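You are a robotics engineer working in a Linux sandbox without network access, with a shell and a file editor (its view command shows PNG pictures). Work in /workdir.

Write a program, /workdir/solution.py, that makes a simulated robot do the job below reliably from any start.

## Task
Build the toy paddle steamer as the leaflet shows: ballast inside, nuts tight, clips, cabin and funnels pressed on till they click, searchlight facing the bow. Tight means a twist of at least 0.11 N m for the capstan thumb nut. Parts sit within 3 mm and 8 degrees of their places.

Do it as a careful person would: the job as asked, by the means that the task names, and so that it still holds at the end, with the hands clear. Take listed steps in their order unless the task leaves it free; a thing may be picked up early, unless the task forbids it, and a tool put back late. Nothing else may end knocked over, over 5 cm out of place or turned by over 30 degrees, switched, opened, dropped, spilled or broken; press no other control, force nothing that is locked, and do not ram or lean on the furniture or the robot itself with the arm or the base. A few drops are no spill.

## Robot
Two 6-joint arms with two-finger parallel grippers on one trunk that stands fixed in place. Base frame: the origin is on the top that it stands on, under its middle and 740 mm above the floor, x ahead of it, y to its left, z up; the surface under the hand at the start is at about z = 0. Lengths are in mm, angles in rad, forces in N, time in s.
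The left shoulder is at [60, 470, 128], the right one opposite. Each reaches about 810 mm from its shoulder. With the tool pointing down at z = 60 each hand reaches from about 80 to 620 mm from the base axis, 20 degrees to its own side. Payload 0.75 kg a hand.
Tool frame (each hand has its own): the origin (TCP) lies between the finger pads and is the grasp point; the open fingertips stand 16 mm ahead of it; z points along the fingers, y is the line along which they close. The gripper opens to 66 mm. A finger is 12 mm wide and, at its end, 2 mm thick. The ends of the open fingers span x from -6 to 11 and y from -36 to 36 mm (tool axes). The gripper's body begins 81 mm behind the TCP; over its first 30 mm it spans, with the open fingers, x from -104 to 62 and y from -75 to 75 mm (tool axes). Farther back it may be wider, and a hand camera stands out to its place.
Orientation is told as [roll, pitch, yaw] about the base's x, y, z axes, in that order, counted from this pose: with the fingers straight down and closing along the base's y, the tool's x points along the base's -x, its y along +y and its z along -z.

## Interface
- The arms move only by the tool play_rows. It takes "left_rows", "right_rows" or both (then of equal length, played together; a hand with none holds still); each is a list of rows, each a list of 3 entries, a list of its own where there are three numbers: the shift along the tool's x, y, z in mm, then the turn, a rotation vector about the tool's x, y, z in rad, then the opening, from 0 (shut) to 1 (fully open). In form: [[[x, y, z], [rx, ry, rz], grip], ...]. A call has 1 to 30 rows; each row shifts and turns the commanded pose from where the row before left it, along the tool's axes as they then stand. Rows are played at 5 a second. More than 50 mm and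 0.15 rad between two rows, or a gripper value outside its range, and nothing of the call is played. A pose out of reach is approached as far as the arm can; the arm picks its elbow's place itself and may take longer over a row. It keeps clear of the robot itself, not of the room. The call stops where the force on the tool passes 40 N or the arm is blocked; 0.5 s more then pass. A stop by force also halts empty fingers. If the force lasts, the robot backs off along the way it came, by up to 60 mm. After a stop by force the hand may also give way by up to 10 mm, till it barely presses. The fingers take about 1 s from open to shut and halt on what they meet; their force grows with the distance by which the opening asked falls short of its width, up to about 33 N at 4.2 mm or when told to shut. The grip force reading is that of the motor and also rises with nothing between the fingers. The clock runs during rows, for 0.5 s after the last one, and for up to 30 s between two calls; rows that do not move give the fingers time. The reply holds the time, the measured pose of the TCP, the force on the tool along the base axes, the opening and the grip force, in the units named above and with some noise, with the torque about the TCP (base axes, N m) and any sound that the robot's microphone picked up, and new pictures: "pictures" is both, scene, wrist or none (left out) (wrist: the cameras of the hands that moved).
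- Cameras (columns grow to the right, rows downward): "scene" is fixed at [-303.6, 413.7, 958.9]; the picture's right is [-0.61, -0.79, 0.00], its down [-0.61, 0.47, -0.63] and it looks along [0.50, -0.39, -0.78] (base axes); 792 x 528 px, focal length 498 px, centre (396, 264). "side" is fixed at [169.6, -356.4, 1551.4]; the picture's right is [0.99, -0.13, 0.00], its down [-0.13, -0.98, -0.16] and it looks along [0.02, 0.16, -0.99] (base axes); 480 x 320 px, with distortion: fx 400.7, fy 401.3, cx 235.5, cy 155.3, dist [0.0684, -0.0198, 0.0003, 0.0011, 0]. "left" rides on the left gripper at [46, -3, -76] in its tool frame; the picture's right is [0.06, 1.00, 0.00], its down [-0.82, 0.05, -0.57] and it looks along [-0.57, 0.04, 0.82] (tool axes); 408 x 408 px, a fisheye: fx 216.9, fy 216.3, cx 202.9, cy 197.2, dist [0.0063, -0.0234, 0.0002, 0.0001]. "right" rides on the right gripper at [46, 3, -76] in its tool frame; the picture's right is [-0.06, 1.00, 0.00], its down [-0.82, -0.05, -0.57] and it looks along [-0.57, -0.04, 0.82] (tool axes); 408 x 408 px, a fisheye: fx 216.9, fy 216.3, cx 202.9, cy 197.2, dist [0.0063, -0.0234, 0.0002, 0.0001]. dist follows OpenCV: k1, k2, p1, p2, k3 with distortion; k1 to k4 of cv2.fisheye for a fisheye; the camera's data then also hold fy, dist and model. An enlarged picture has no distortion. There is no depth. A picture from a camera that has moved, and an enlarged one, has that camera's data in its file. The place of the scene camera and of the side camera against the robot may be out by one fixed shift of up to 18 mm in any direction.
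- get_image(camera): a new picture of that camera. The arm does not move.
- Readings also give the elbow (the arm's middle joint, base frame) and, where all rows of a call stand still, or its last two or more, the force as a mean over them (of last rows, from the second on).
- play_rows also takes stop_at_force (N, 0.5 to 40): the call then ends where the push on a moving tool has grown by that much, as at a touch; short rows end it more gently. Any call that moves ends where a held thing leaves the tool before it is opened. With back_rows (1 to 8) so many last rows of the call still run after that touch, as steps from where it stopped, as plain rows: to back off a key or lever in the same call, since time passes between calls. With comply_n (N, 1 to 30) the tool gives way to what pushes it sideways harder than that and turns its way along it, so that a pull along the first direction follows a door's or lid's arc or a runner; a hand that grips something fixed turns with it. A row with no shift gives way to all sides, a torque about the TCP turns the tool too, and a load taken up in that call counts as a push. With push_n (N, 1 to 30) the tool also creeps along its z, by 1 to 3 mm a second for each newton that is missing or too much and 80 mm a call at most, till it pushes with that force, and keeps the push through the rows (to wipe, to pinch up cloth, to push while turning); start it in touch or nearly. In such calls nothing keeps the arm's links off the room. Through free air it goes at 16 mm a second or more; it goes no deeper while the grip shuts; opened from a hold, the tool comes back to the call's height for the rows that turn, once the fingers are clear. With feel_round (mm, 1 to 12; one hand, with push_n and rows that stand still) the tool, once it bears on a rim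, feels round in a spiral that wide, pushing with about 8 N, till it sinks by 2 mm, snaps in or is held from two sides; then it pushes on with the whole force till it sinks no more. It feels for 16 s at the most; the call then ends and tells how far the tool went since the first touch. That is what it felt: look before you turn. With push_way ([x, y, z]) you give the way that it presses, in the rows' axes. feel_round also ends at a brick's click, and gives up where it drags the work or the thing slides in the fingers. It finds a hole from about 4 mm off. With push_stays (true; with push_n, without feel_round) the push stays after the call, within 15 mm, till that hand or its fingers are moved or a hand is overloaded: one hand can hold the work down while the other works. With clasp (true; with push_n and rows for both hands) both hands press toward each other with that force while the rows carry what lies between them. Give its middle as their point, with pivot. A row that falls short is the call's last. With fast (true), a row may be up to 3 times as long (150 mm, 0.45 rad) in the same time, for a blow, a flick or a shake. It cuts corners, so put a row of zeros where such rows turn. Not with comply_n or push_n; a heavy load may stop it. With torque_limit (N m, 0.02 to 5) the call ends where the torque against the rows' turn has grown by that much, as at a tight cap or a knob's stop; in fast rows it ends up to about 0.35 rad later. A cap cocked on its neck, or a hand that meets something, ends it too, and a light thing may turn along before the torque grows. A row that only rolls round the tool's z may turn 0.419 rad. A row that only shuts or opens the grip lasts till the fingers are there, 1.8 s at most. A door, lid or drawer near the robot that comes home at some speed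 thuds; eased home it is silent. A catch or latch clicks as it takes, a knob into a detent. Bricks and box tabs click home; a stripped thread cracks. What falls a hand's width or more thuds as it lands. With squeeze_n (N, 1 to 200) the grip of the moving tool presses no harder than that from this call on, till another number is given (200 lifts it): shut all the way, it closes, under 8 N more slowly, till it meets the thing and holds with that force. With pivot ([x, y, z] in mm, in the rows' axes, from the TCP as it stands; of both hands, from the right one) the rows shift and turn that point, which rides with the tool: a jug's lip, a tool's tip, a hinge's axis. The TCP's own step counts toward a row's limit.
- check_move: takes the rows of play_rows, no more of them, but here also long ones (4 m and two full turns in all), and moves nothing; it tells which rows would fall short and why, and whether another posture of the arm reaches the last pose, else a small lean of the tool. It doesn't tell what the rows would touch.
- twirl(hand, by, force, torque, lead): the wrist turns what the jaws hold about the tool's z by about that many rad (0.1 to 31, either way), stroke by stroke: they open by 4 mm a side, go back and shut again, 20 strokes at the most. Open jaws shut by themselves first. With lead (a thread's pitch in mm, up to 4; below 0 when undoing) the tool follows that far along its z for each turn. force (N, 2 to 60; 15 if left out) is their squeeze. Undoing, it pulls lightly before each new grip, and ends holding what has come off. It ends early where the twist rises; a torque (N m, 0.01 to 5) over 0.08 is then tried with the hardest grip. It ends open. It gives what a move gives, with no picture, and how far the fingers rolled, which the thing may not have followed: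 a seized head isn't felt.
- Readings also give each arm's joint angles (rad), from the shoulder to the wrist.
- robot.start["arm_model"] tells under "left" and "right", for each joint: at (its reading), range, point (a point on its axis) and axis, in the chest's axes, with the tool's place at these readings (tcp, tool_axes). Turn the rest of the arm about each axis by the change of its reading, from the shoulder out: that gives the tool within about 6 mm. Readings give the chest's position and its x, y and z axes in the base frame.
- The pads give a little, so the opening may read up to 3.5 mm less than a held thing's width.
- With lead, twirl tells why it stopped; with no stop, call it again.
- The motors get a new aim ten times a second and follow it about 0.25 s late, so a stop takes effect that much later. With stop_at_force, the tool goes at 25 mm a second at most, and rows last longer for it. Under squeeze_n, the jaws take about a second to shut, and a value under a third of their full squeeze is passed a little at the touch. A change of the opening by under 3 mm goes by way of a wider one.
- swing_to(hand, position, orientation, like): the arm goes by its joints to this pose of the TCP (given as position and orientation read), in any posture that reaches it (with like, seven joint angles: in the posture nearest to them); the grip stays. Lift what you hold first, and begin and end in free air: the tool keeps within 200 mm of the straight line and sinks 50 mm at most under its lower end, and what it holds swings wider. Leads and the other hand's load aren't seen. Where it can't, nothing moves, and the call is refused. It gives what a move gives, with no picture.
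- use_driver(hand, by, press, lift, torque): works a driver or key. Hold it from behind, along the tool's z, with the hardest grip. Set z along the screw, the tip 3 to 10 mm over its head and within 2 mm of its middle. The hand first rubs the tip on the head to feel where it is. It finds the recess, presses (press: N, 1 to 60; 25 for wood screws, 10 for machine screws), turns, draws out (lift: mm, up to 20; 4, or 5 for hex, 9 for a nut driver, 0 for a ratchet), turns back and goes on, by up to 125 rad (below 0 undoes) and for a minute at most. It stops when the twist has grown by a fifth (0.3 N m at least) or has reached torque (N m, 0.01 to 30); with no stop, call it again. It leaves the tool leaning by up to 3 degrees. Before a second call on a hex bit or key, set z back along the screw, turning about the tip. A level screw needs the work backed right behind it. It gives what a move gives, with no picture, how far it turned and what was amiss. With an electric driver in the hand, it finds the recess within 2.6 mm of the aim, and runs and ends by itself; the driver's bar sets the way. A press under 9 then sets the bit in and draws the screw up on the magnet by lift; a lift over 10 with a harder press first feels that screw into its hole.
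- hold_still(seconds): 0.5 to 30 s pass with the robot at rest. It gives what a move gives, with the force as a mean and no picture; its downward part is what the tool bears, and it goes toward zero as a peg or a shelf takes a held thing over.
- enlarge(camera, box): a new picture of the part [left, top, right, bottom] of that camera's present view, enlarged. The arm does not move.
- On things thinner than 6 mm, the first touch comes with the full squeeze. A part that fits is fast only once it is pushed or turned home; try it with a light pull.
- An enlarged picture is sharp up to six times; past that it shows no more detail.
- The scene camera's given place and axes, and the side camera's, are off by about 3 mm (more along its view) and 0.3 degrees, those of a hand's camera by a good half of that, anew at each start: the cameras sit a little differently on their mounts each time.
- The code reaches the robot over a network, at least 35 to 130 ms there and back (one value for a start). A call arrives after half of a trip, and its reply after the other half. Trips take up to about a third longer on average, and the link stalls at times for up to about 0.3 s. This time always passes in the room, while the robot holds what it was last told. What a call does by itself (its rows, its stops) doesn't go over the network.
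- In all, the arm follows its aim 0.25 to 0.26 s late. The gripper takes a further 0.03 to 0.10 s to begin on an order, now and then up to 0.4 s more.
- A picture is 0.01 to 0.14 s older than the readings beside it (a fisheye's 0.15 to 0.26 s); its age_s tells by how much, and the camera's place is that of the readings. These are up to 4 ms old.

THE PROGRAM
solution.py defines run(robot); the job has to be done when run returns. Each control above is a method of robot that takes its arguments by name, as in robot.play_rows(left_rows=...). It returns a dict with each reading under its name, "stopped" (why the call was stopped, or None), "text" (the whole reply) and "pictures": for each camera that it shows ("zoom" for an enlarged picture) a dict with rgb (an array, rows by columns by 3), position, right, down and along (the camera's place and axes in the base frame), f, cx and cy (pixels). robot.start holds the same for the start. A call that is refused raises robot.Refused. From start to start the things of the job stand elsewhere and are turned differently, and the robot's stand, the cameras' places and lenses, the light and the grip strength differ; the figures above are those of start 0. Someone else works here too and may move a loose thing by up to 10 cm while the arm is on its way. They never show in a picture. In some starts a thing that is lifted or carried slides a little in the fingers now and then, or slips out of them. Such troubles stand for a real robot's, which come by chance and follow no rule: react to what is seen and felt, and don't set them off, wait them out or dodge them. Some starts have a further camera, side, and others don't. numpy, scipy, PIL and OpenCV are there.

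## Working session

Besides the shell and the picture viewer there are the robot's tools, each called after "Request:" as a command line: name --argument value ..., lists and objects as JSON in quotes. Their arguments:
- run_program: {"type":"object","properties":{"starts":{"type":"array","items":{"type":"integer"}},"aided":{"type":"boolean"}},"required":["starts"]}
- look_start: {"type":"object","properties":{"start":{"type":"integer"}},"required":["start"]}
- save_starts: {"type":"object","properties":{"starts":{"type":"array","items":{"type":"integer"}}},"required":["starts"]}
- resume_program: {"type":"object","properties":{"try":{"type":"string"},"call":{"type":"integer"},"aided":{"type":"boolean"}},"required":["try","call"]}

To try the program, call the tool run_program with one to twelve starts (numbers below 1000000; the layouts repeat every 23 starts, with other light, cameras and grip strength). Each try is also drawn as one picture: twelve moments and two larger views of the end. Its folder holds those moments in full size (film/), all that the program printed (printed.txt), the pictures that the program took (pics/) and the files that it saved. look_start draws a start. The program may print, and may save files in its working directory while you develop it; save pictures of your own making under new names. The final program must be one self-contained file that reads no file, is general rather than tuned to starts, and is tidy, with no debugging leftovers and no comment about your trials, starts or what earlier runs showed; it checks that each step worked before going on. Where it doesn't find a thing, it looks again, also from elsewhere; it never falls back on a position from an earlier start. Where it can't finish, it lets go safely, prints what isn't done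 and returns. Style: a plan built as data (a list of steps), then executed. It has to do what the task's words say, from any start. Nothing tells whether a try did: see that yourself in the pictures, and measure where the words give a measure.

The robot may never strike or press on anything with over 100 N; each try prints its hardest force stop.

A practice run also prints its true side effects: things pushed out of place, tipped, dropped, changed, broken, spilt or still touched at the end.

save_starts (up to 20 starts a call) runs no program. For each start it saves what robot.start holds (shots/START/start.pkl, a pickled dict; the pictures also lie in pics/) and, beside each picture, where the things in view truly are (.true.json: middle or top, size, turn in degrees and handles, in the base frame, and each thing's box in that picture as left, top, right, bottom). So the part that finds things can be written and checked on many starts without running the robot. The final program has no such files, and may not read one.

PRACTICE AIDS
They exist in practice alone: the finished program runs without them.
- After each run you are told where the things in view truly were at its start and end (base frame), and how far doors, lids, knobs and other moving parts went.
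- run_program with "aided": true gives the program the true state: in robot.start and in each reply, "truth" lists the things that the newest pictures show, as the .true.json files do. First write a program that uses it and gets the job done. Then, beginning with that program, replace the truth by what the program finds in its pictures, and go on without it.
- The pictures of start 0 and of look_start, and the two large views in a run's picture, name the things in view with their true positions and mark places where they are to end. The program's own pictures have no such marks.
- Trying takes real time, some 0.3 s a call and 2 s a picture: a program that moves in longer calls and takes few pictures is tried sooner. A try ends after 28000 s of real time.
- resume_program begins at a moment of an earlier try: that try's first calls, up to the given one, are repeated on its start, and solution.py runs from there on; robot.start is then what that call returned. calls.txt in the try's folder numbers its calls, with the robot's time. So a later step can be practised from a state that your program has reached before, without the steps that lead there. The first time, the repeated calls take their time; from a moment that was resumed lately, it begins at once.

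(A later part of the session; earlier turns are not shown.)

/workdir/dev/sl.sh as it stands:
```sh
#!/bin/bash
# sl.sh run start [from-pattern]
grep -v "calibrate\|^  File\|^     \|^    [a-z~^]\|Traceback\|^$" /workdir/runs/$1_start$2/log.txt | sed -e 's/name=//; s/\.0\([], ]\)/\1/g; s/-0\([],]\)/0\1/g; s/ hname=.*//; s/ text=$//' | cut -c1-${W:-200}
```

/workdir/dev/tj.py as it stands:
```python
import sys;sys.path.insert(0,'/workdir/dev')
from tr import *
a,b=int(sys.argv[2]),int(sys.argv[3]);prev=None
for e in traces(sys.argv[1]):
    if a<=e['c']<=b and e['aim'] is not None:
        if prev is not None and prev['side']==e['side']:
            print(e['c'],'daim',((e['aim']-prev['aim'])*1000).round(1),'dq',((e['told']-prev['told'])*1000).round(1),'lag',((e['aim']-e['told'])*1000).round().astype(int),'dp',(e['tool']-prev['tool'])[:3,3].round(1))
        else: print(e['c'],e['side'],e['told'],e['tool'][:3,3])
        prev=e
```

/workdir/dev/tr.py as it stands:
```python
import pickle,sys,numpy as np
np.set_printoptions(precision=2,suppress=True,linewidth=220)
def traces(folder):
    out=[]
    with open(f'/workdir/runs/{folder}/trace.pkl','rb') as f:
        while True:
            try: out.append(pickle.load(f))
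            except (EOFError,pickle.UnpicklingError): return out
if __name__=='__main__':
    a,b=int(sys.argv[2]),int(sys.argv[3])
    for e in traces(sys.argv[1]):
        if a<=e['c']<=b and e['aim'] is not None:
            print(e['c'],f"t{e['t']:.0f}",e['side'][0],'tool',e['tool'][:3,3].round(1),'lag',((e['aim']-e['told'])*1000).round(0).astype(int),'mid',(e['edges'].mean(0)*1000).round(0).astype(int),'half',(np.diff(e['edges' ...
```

```bash
cd /workdir && W=175 dev/sl.sh 023 9 | awk '/== step 10/{p=1} /== step 11/{p=0} p' | grep -v " boat " | head -30
```

```text
== step 10 port funnel call 646 t 1014 cpu 37
#231 t1014 c646 plan funnel cost=2 lean=-20 yaw=45 side=right at=[391.4,-168.32,3.76] relay=None
#232 t1022 c649 locate funnel score=0.84 moved=[1.61,2.6,0.2,0,0,0]
#233 t1028 c653 close funnel score=0.83 moved=[0.06,-0.13,0.52,0,0,0.07]
#234 t1034 c657 grip funnel width=16.6 miss=[1.04,0.32,1.87,0,0,0] shift=[0.3,-0.09,0,0,0,0]
#236 t1039 c661 held funnel support=[0.81,0.81] seen=246 moved=[-0.37,0.02,0.46,0,0,0]
#237 t1039 c661 mouth cabin support=0.88 seen=326 moved=[-0.04,0.5,-0.22,0,-0.01,0]
   TEXT heard: snap play_rows 662
   TEXT heard: pop play_rows 664
#238 t1046 c665 held funnel support=[0.79,0.79] seen=251 moved=[-1.01,-0.2,-0.31,0,-0.01,-0.01]
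#239 t1046 c665 mouth cabin support=0.61 seen=194 moved=[-2.05,-0.17,1.32,0,0,-0.01]
#240 t1051 c668 trim tries=2 miss=[0.11,0.29,0,0.23,-0.21,-0.16] above=-3.42
#241 t1053 c670 dip funnel miss=[-0.45,0.02,-6.82,-0.22,0.33,-0.03]
#242 t1057 c672 press newtons=8 left=0.22 force=[1.3,0.87,6.95] heard=
#243 t1059 c673 press newtons=14 left=0.04 force=[3.81,4.9,18.73] heard=
#244 t1064 c675 press newtons=20 left=-2.47 force=[5.57,9.35,23.65] heard=
#245 t1070 c677 press newtons=26 left=-10.64 force=[2.6,4.98,23.31] heard=
#247 t1074 c682 held funnel support=[0.43,0.83] seen=222 moved=[-5.35,0.03,-11.48,-0.01,-0.01,-0.03]
#248 t1074 c682 mouth cabin support=0.37 seen=328 moved=[-1.01,0.41,-0.06,0,0,0]
#249 t1079 c684 held funnel support=[0.8,0.8] seen=247 moved=[-0.12,0.44,1.41,0,0.01,0]
#250 t1079 c684 mouth cabin support=0.45 seen=218 moved=[-1.17,-0.95,-0.09,0.01,0,-0.03]
#251 t1092 c692 trim tries=7 miss=[0.28,0,0,0.09,-0.91,0] above=3.98
#252 t1094 c694 dip funnel miss=[2.43,-0.46,0.89,-0.18,0.98,-0.11]
#253 t1098 c696 dip funnel miss=[0.86,1.25,-7.4,-0.92,1.72,-0.47]
#254 t1101 c698 press newtons=8 left=2.49 force=[2.3,2.1,9.75] heard=
#255 t1103 c699 press newtons=14 left=1.79 force=[-3.99,-7.28,12.7] heard=
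#256 t1109 c701 press newtons=20 left=0.98 force=[-3.52,-6.82,17.93] heard=
#257 t1114 c703 press newtons=26 left=-7.09 force=[2.39,3.34,23.14] heard=
#259 t1119 c708 held funnel support=[0.55,0.8] seen=252 moved=[-4.08,-0.36,-7.87,0,-0.01,-0.01]
#260 t1119 c708 mouth cabin support=0.37 seen=322 moved=[-1.3,-0.47,1.05,0,0,0.01]
```

```bash
cd /workdir && python3 dev/lg.py 023_start12 310 312 314 316 321 323 328 330 332 334 339 341 w=1600; python3 dev/tj.py 023_start9 659 668 | cut -c1-200
```

```text
659 right [ 1.05  0.76  0.73 -0.02  1.32  0.01] [346.46  33.04 191.65]
662 daim [ -8.8  45.6 104.8  24.9 -95.9 -10.6] dq [  -4.    30.9  111.3   19.8 -104.4    2.1] lag [ -3   4  22   9 -13  -6] dp [ -1.1   1.1 -51.8]
663 daim [  5.4 -39.  -21.5   0.6  15.2  -9.7] dq [  2.2   0.1  -8.1   4.9  13.  -16.8] lag [  0 -36   8   5 -11   1] dp [-2.3  0.4  2.1]
664 daim [ -4.7 -24.5  15.   -8.8  -6.6  13.1] dq [  0.3 -15.4  10.1  -2.6  -6.7   8.8] lag [ -5 -45  13  -1 -11   6] dp [-0.2 -1.1  5.6]
666 daim [ 0.  19.6 -1.2  0.   0.   0. ] dq [ 0.1 -0.1 -0.7 -1.  -0.2  3.3] lag [ -5 -25  13   0 -10   2] dp [0.2 0.1 0.3]
667 daim [ 0.   0.   0.  -1.5  3.4 16.1] dq [-0.1 -2.3  4.1 -1.9 -2.9 15.8] lag [ -5 -23   9   0  -4   3] dp [ 0.2 -0.5  0. ]
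668 daim [0.  0.  0.  5.3 1.7 3.2] dq [ 0.1 -0.  -2.1  1.3  6.   2.5] lag [ -5 -23  11   4  -8   3] dp [-0.6 -0.5  0.4]
```

View /workdir/pics/m.png

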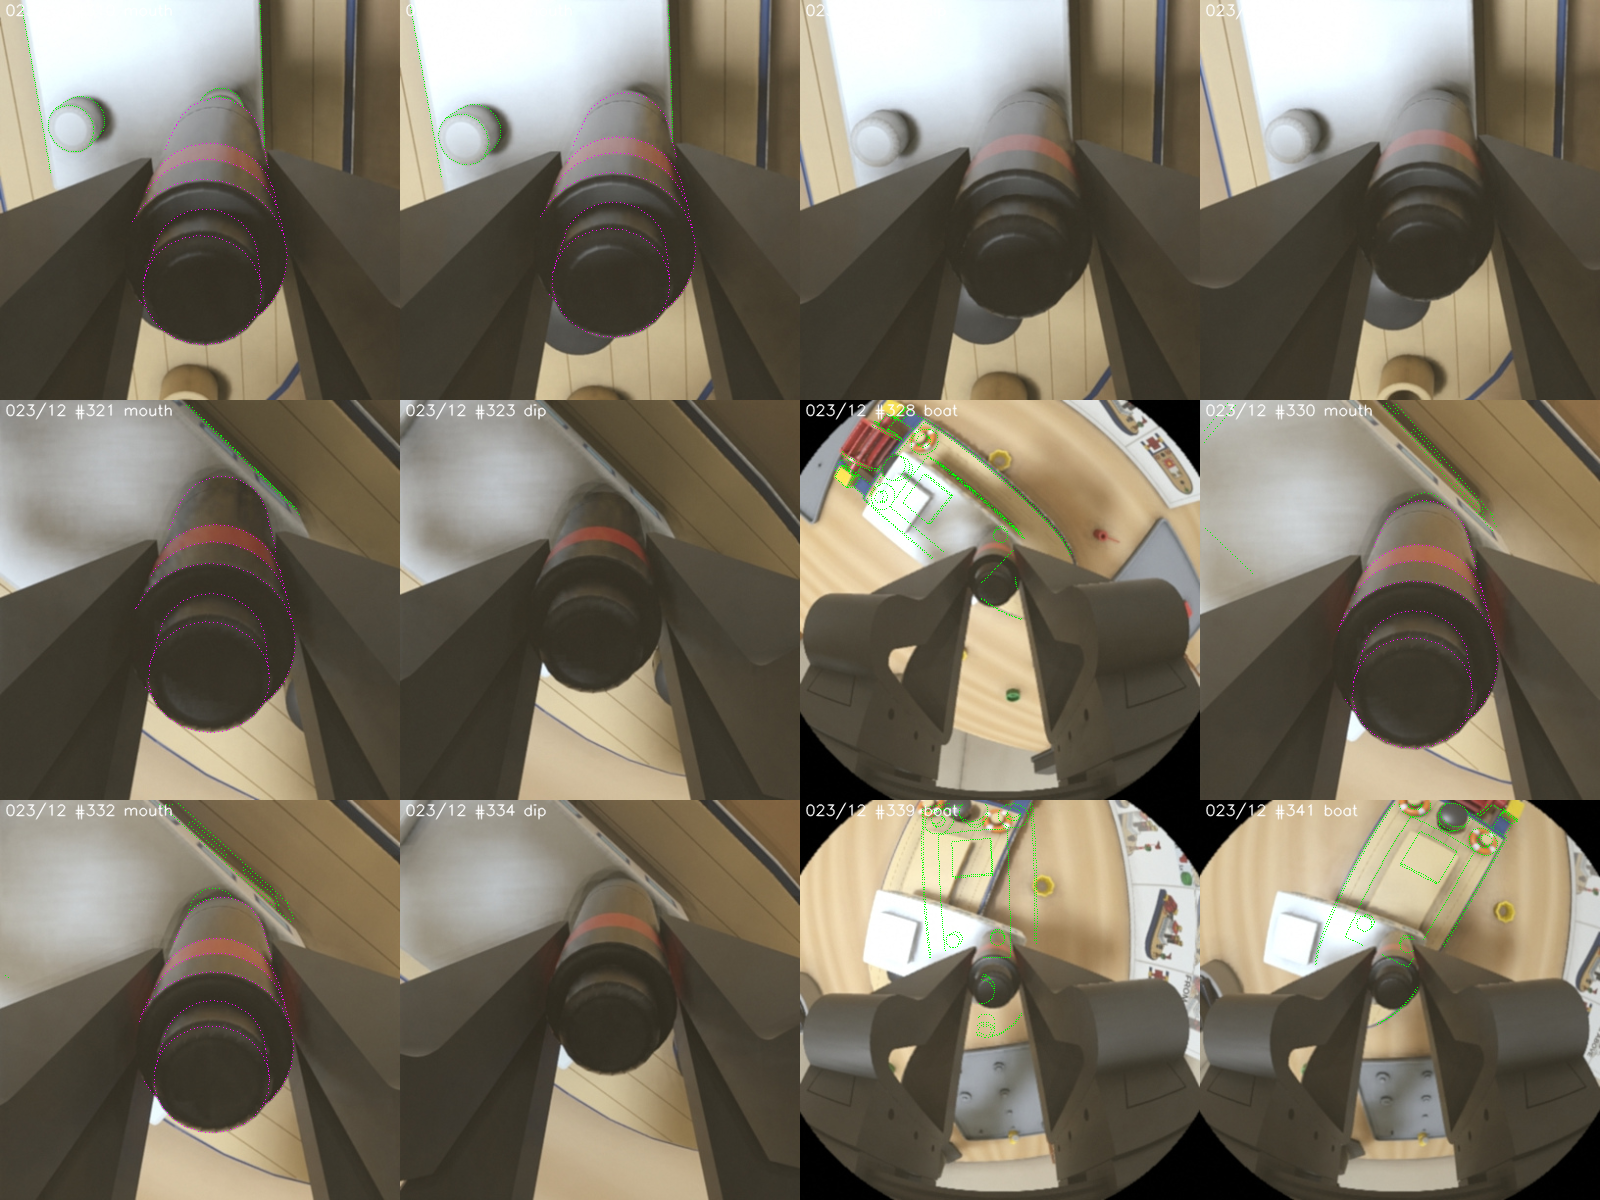

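```bash
cd /workdir && W=175 dev/sl.sh 023 18 | awk '/== step 19/{p=1} p' | grep -v " boat " | head -32; N=$(W=175 dev/sl.sh 023 18 | awk '/== step 19/{p=1} p' | grep " mouth \| dip \| seat " | head -11 | cut -d' ' -f1 | tr -d '#' | tr '\n' ' '); python3 dev/lg.py 023_start18 $N
```

```text
== step 19 pennant call 1111 t 1594 cpu 54
#385 t1594 c1111 plan pennant cost=0.66 lean=10 yaw=0 side=right at=[175.69,-306.5,0.55] relay=None
#386 t1597 c1113 locate pennant score=0.89 moved=[2.86,-2.46,0.73,0,0,0.01]
#387 t1604 c1118 close pennant score=0.81 moved=[-0.06,0.29,-0.85,0,0,0.07]
#388 t1607 c1120 grip pennant width=11.4 miss=[-0.09,0.73,0.27,0,0,0] shift=[0,0.3,0.01,0,0,0]
#390 t1614 c1124 held pennant support=[0.81,0.93] seen=310 moved=[-4.43,0.46,0.25,-0.01,-0.25,0.05]
#391 t1614 c1124 mouth mast support=0.83 seen=144 moved=[1.54,-0.45,0.08,-0.02,0.01,0]
#392 t1619 c1127 held pennant support=[0.95,0.95] seen=311 moved=[-0.4,-0.33,-0.57,0,-0.04,0.01]
#393 t1619 c1127 mouth mast support=0.77 seen=42 moved=[0.28,0.25,-0.02,0.04,0.01,0]
#394 t1625 c1131 trim tries=3 miss=[0.04,0.34,0,2.14,-0.61,0.05] above=7.12
#395 t1627 c1133 dip pennant miss=[-3.24,-0.16,3.38,-1.75,1.15,0.23]
#396 t1630 c1135 dip pennant miss=[-4.78,1.3,3.24,-1.68,1.34,-0.21]
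#397 t1636 c1138 dip pennant miss=[-4.34,1.15,3.31,-1.88,1.34,-0.38]
#399 t1640 c1143 held pennant support=[0.95,0.95] seen=309 moved=[0.04,0.03,-0.09,0,-0.02,0]
#400 t1640 c1143 mouth mast support=0.66 seen=60 moved=[-0.69,2.53,0.01,-0.1,0.09,0]
#401 t1646 c1147 held pennant support=[0.94,0.94] seen=309 moved=[0.32,-0.24,-0.32,0,0,0]
#402 t1646 c1147 mouth mast support=0.58 seen=62 moved=[1.01,0.86,0,0.04,0.01,0]
#403 t1659 c1156 trim tries=8 miss=[0.31,-0.22,0,1.58,0.25,0.34] above=5.04
#404 t1661 c1158 dip pennant miss=[-0.13,0.29,-10.52,-2.69,1.12,-0.09]
#405 t1665 c1160 press newtons=2 left=3.77 force=[-3.68,-2.76,-1.23] heard=
#406 t1670 c1162 press newtons=4 left=4.89 force=[-1.46,-0.86,1.2] heard=
#408 t1680 c1169 seat pennant support=0.5 paint=0 across=3.92 along=5.63 turn=[3.77,1.77,2.43]
#410 t1686 c1172 seat pennant support=0.57 paint=0.09 across=2.53 along=-4.94 turn=[11.31,-16.41,2.5]
#412 t1690 c1175 seat pennant support=0.54 paint=0 across=2.03 along=10.28 turn=[3.02,0.92,-2.45]
#413 t1690 c1175 trouble what=Trouble('the pennant does not sit')
#414 t1690 c1175 plan pennant cost=0.22 lean=0 yaw=180 side=right at=[363.03,-134.53,115.09] relay=None
#415 t1696 c1177 locate pennant score=0.19 moved=[-1.53,-1.04,-6.53,-0.06,-0.02,-0.17]
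#416 t1696 c1177 trouble what=Missing('the pennant is not where it was')
#417 t1698 c1179 inspect side=right point=[363.32,-123.52,0]
#418 t1705 c1199 inspect side=left point=[335,450,0]
#419 t1708 c1201 inspect side=left point=[546.52,444.97,0]
#420 t1710 c1203 inspect side=left point=[420,245,0]
```

View /workdir/pics/m.png

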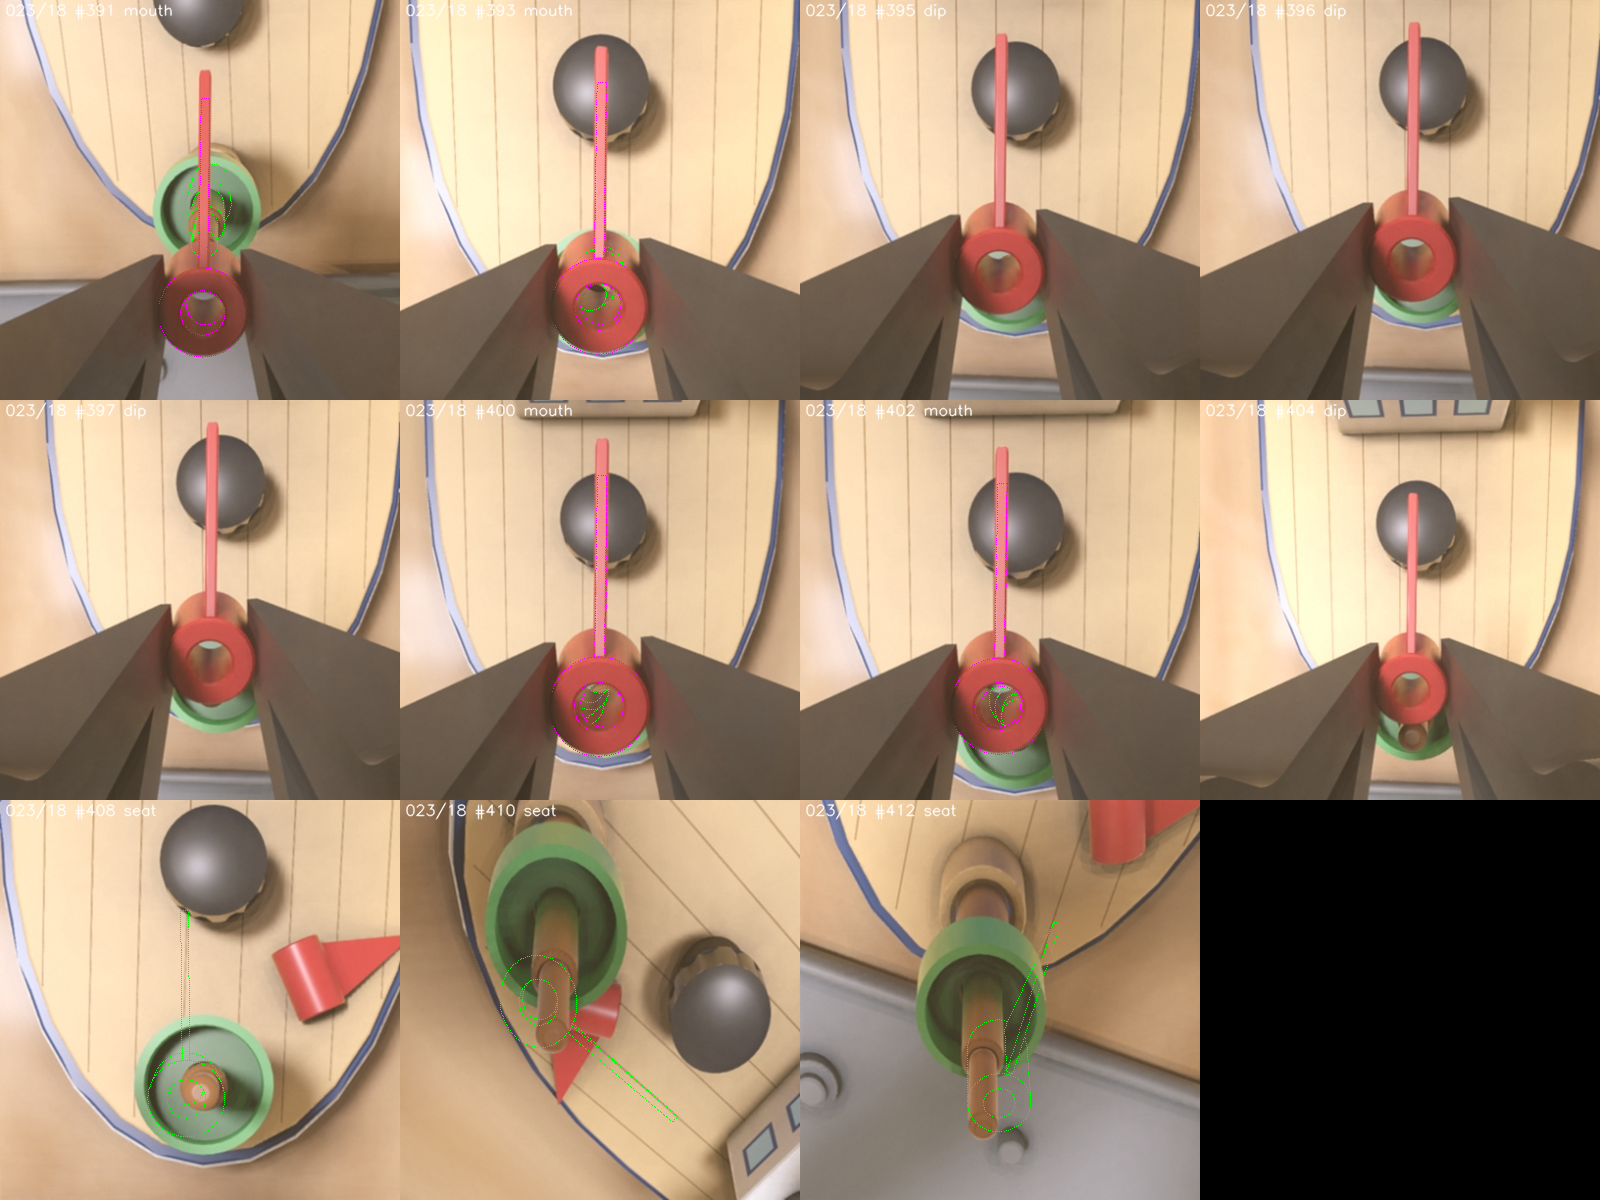

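```bash
cd /workdir && for s in 9 11 14 15 16 17; do W=150 dev/sl.sh 023 $s | awk '/== step 19/{p=1} p' | grep "plan\|held\|mouth"; done | cut -d' ' -f1,4- ; f(){ W=175 dev/sl.sh 023 $1 | awk '/== step 19/{p=1} p' | grep " $2 " | sed -n $3p | cut -d' ' -f1 | tr -d '#'; }; python3 dev/lg.py 023_start18 386 387 390 392 023_start9 $(f 9 close 1) $(f 9 mouth 1) $(f 9 mouth 2) $(f 9 dip 1) 023_start11 $(f 11 close 1) $(f 11 mouth 1) $(f 11 mouth 2) $(f 11 dip 1)
```

```text
#414 plan pennant cost=0.62 lean=10 yaw=180 side=right at=[139.42,-210.63,0.32] relay=None
#419 held pennant support=[0.98,0.98] seen=243 moved=[-0.66,0.73,-0.13,0.01,0,0]
#420 mouth mast support=0.99 seen=134 moved=[0.1,-0.16,0.05,0.01,0,0]
#421 held pennant support=[0.98,0.98] seen=239 moved=[0.24,-0.35,-0.12,0,-0.01,0]
#422 mouth mast support=1 seen=79 moved=[0.04,-0.4,0.01,0.01,0,0]
#468 plan pennant cost=0.32 lean=0 yaw=180 side=right at=[174.29,-353.38,-0.29] relay=None
#473 held pennant support=[0.95,0.95] seen=194 moved=[-1.15,-0.7,0.25,0,0.01,0]
#474 mouth mast support=0.99 seen=167 moved=[0.55,-1.17,0.21,0.03,0,0]
#475 held pennant support=[0.96,0.96] seen=191 moved=[0.08,0.29,0.31,0,0,0]
#476 mouth mast support=0.98 seen=136 moved=[0.35,-1.59,-0.01,0.04,-0.01,0]
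#443 plan pennant cost=0.17 lean=0 yaw=0 side=right at=[305.54,-598.16,-0.67] relay=None
#449 held pennant support=[0.91,0.91] seen=254 moved=[0.02,-0.04,-0.49,-0.01,0,0.01]
#450 mouth mast support=0.9 seen=144 moved=[-0.58,-0.42,0.22,-0.02,-0.01,0]
#451 held pennant support=[0.93,0.93] seen=256 moved=[0.12,-0.12,-0.14,-0.01,0,0]
#452 mouth mast support=0.95 seen=104 moved=[-0.43,0.15,0.24,-0.03,-0.01,0]
#388 plan pennant cost=0.07 lean=0 yaw=180 side=right at=[453.84,-356.11,3.83] relay=None
#393 held pennant support=[0.94,0.94] seen=210 moved=[0.07,0.82,0.52,0.01,0.01,0.01]
#394 mouth mast support=0.98 seen=159 moved=[0.18,-0.3,0.17,0.02,0,0]
#395 held pennant support=[0.96,0.96] seen=207 moved=[-0.06,-0.01,0.14,0,0.01,0]
#396 mouth mast support=0.98 seen=125 moved=[0.16,-0.78,0.12,0.03,0,0]
#449 plan pennant cost=0.42 lean=0 yaw=180 side=right at=[303.04,-326.02,4.38] relay=None
#454 held pennant support=[0.95,0.95] seen=197 moved=[0.4,-0.27,0.5,0,0.01,0]
#455 mouth mast support=0.98 seen=168 moved=[0.28,-1.12,0.09,0.03,0,0]
#456 held pennant support=[0.95,0.95] seen=200 moved=[0.01,-0.3,0.19,0,0,0]
#457 mouth mast support=1 seen=117 moved=[0.55,-1.65,-0.07,0.04,0,0]
#396 plan pennant cost=0.13 lean=0 yaw=180 side=right at=[254.87,-358.64,4.14] relay=None
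#401 held pennant support=[0.96,0.96] seen=196 moved=[0.28,-0.01,0.1,0.01,0,0]
#402 mouth mast support=0.98 seen=148 moved=[-0.44,-1.24,0.1,0.01,-0.01,0]
#403 held pennant support=[0.96,0.96] seen=196 moved=[0,0.16,-0.05,0,0,0]
#404 mouth mast support=0.99 seen=115 moved=[-0.26,-0.54,0.17,-0.03,0,0]
```

View /workdir/pics/m.png

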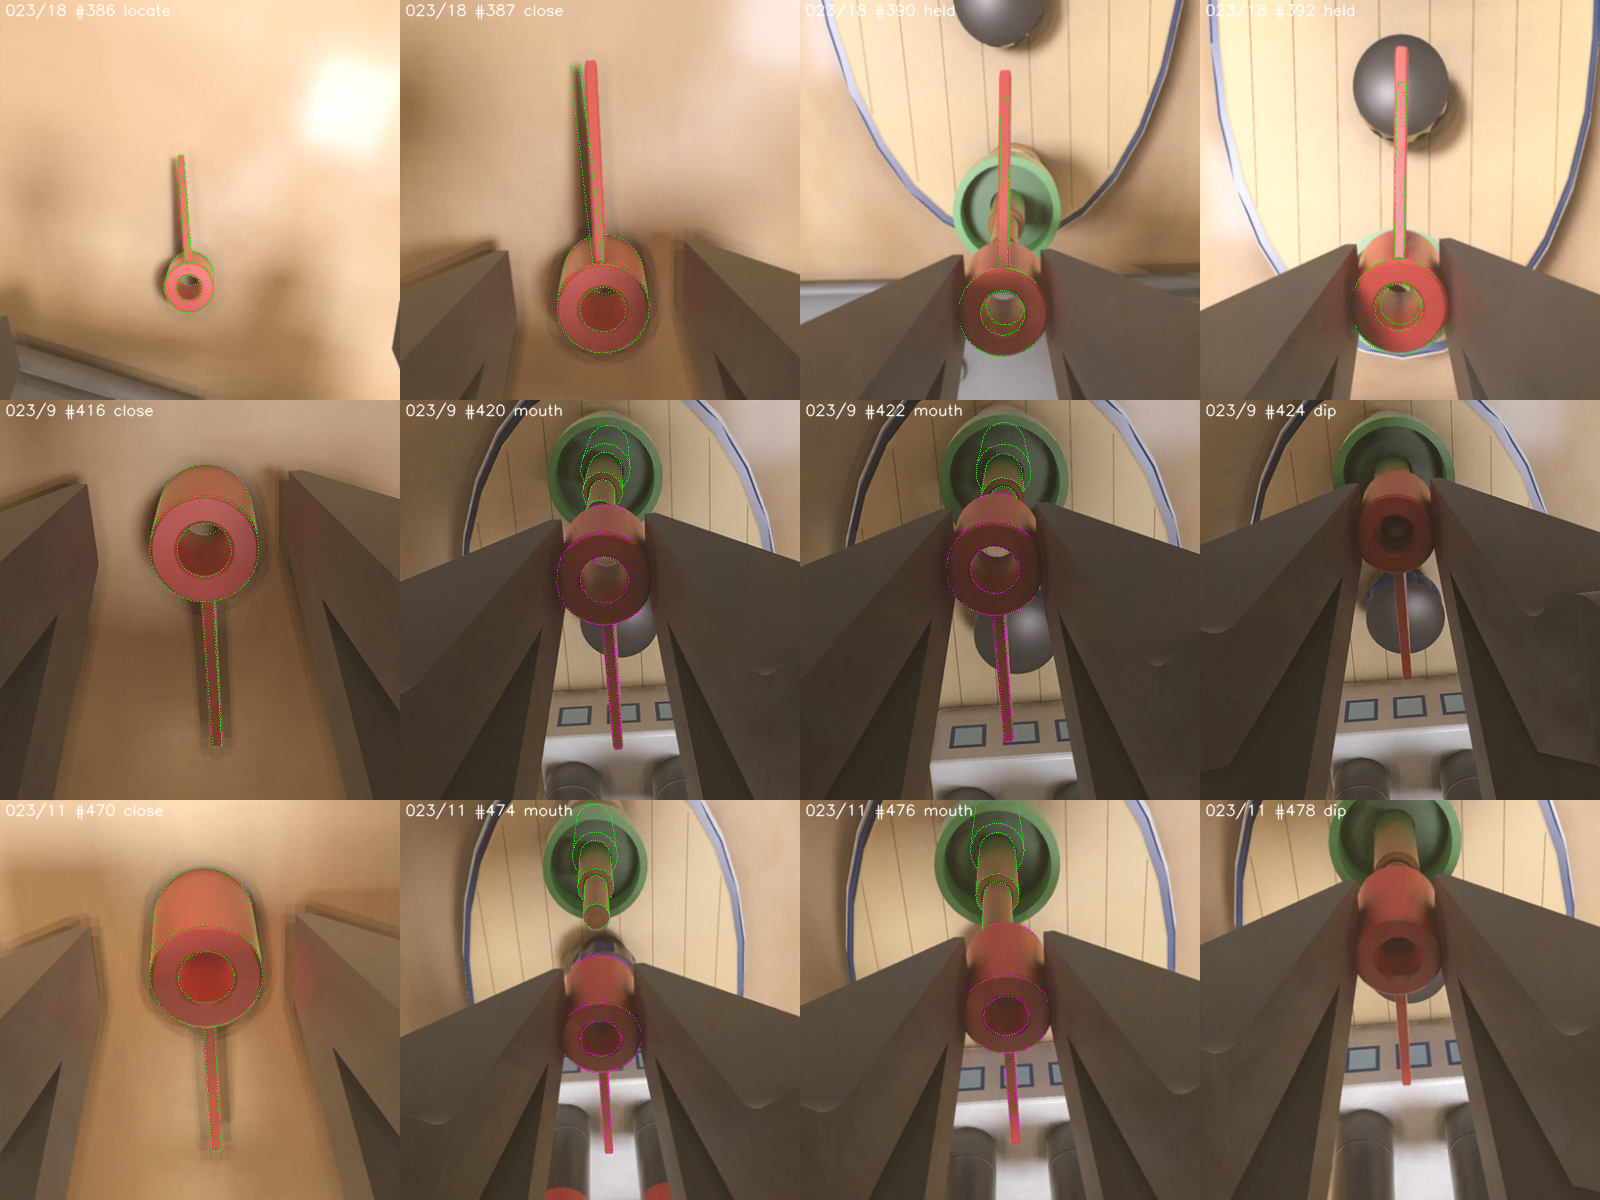

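```bash
cd /workdir; ls; wc -l src/*.py; ls bak | tail -5; ls runs | tail -10
```

```text
bak
dev
pics
runs
shots
solution.py
src
start0
   215 src/a_geometry.py
   182 src/b_models.py
   369 src/c_vision.py
   330 src/d_arm.py
   121 src/e_search.py
   254 src/f_bench.py
    64 src/g_survey.py
   311 src/h_job.py
   509 src/i_build.py
    47 src/j_plan.py
  2402 total
src_014.tgz
src_020.tgz
src_021.tgz
src_023.tgz
src_024.tgz
022_start7
022_start8
023_start11
023_start12
023_start14
023_start15
023_start16
023_start17
023_start18
023_start9
```

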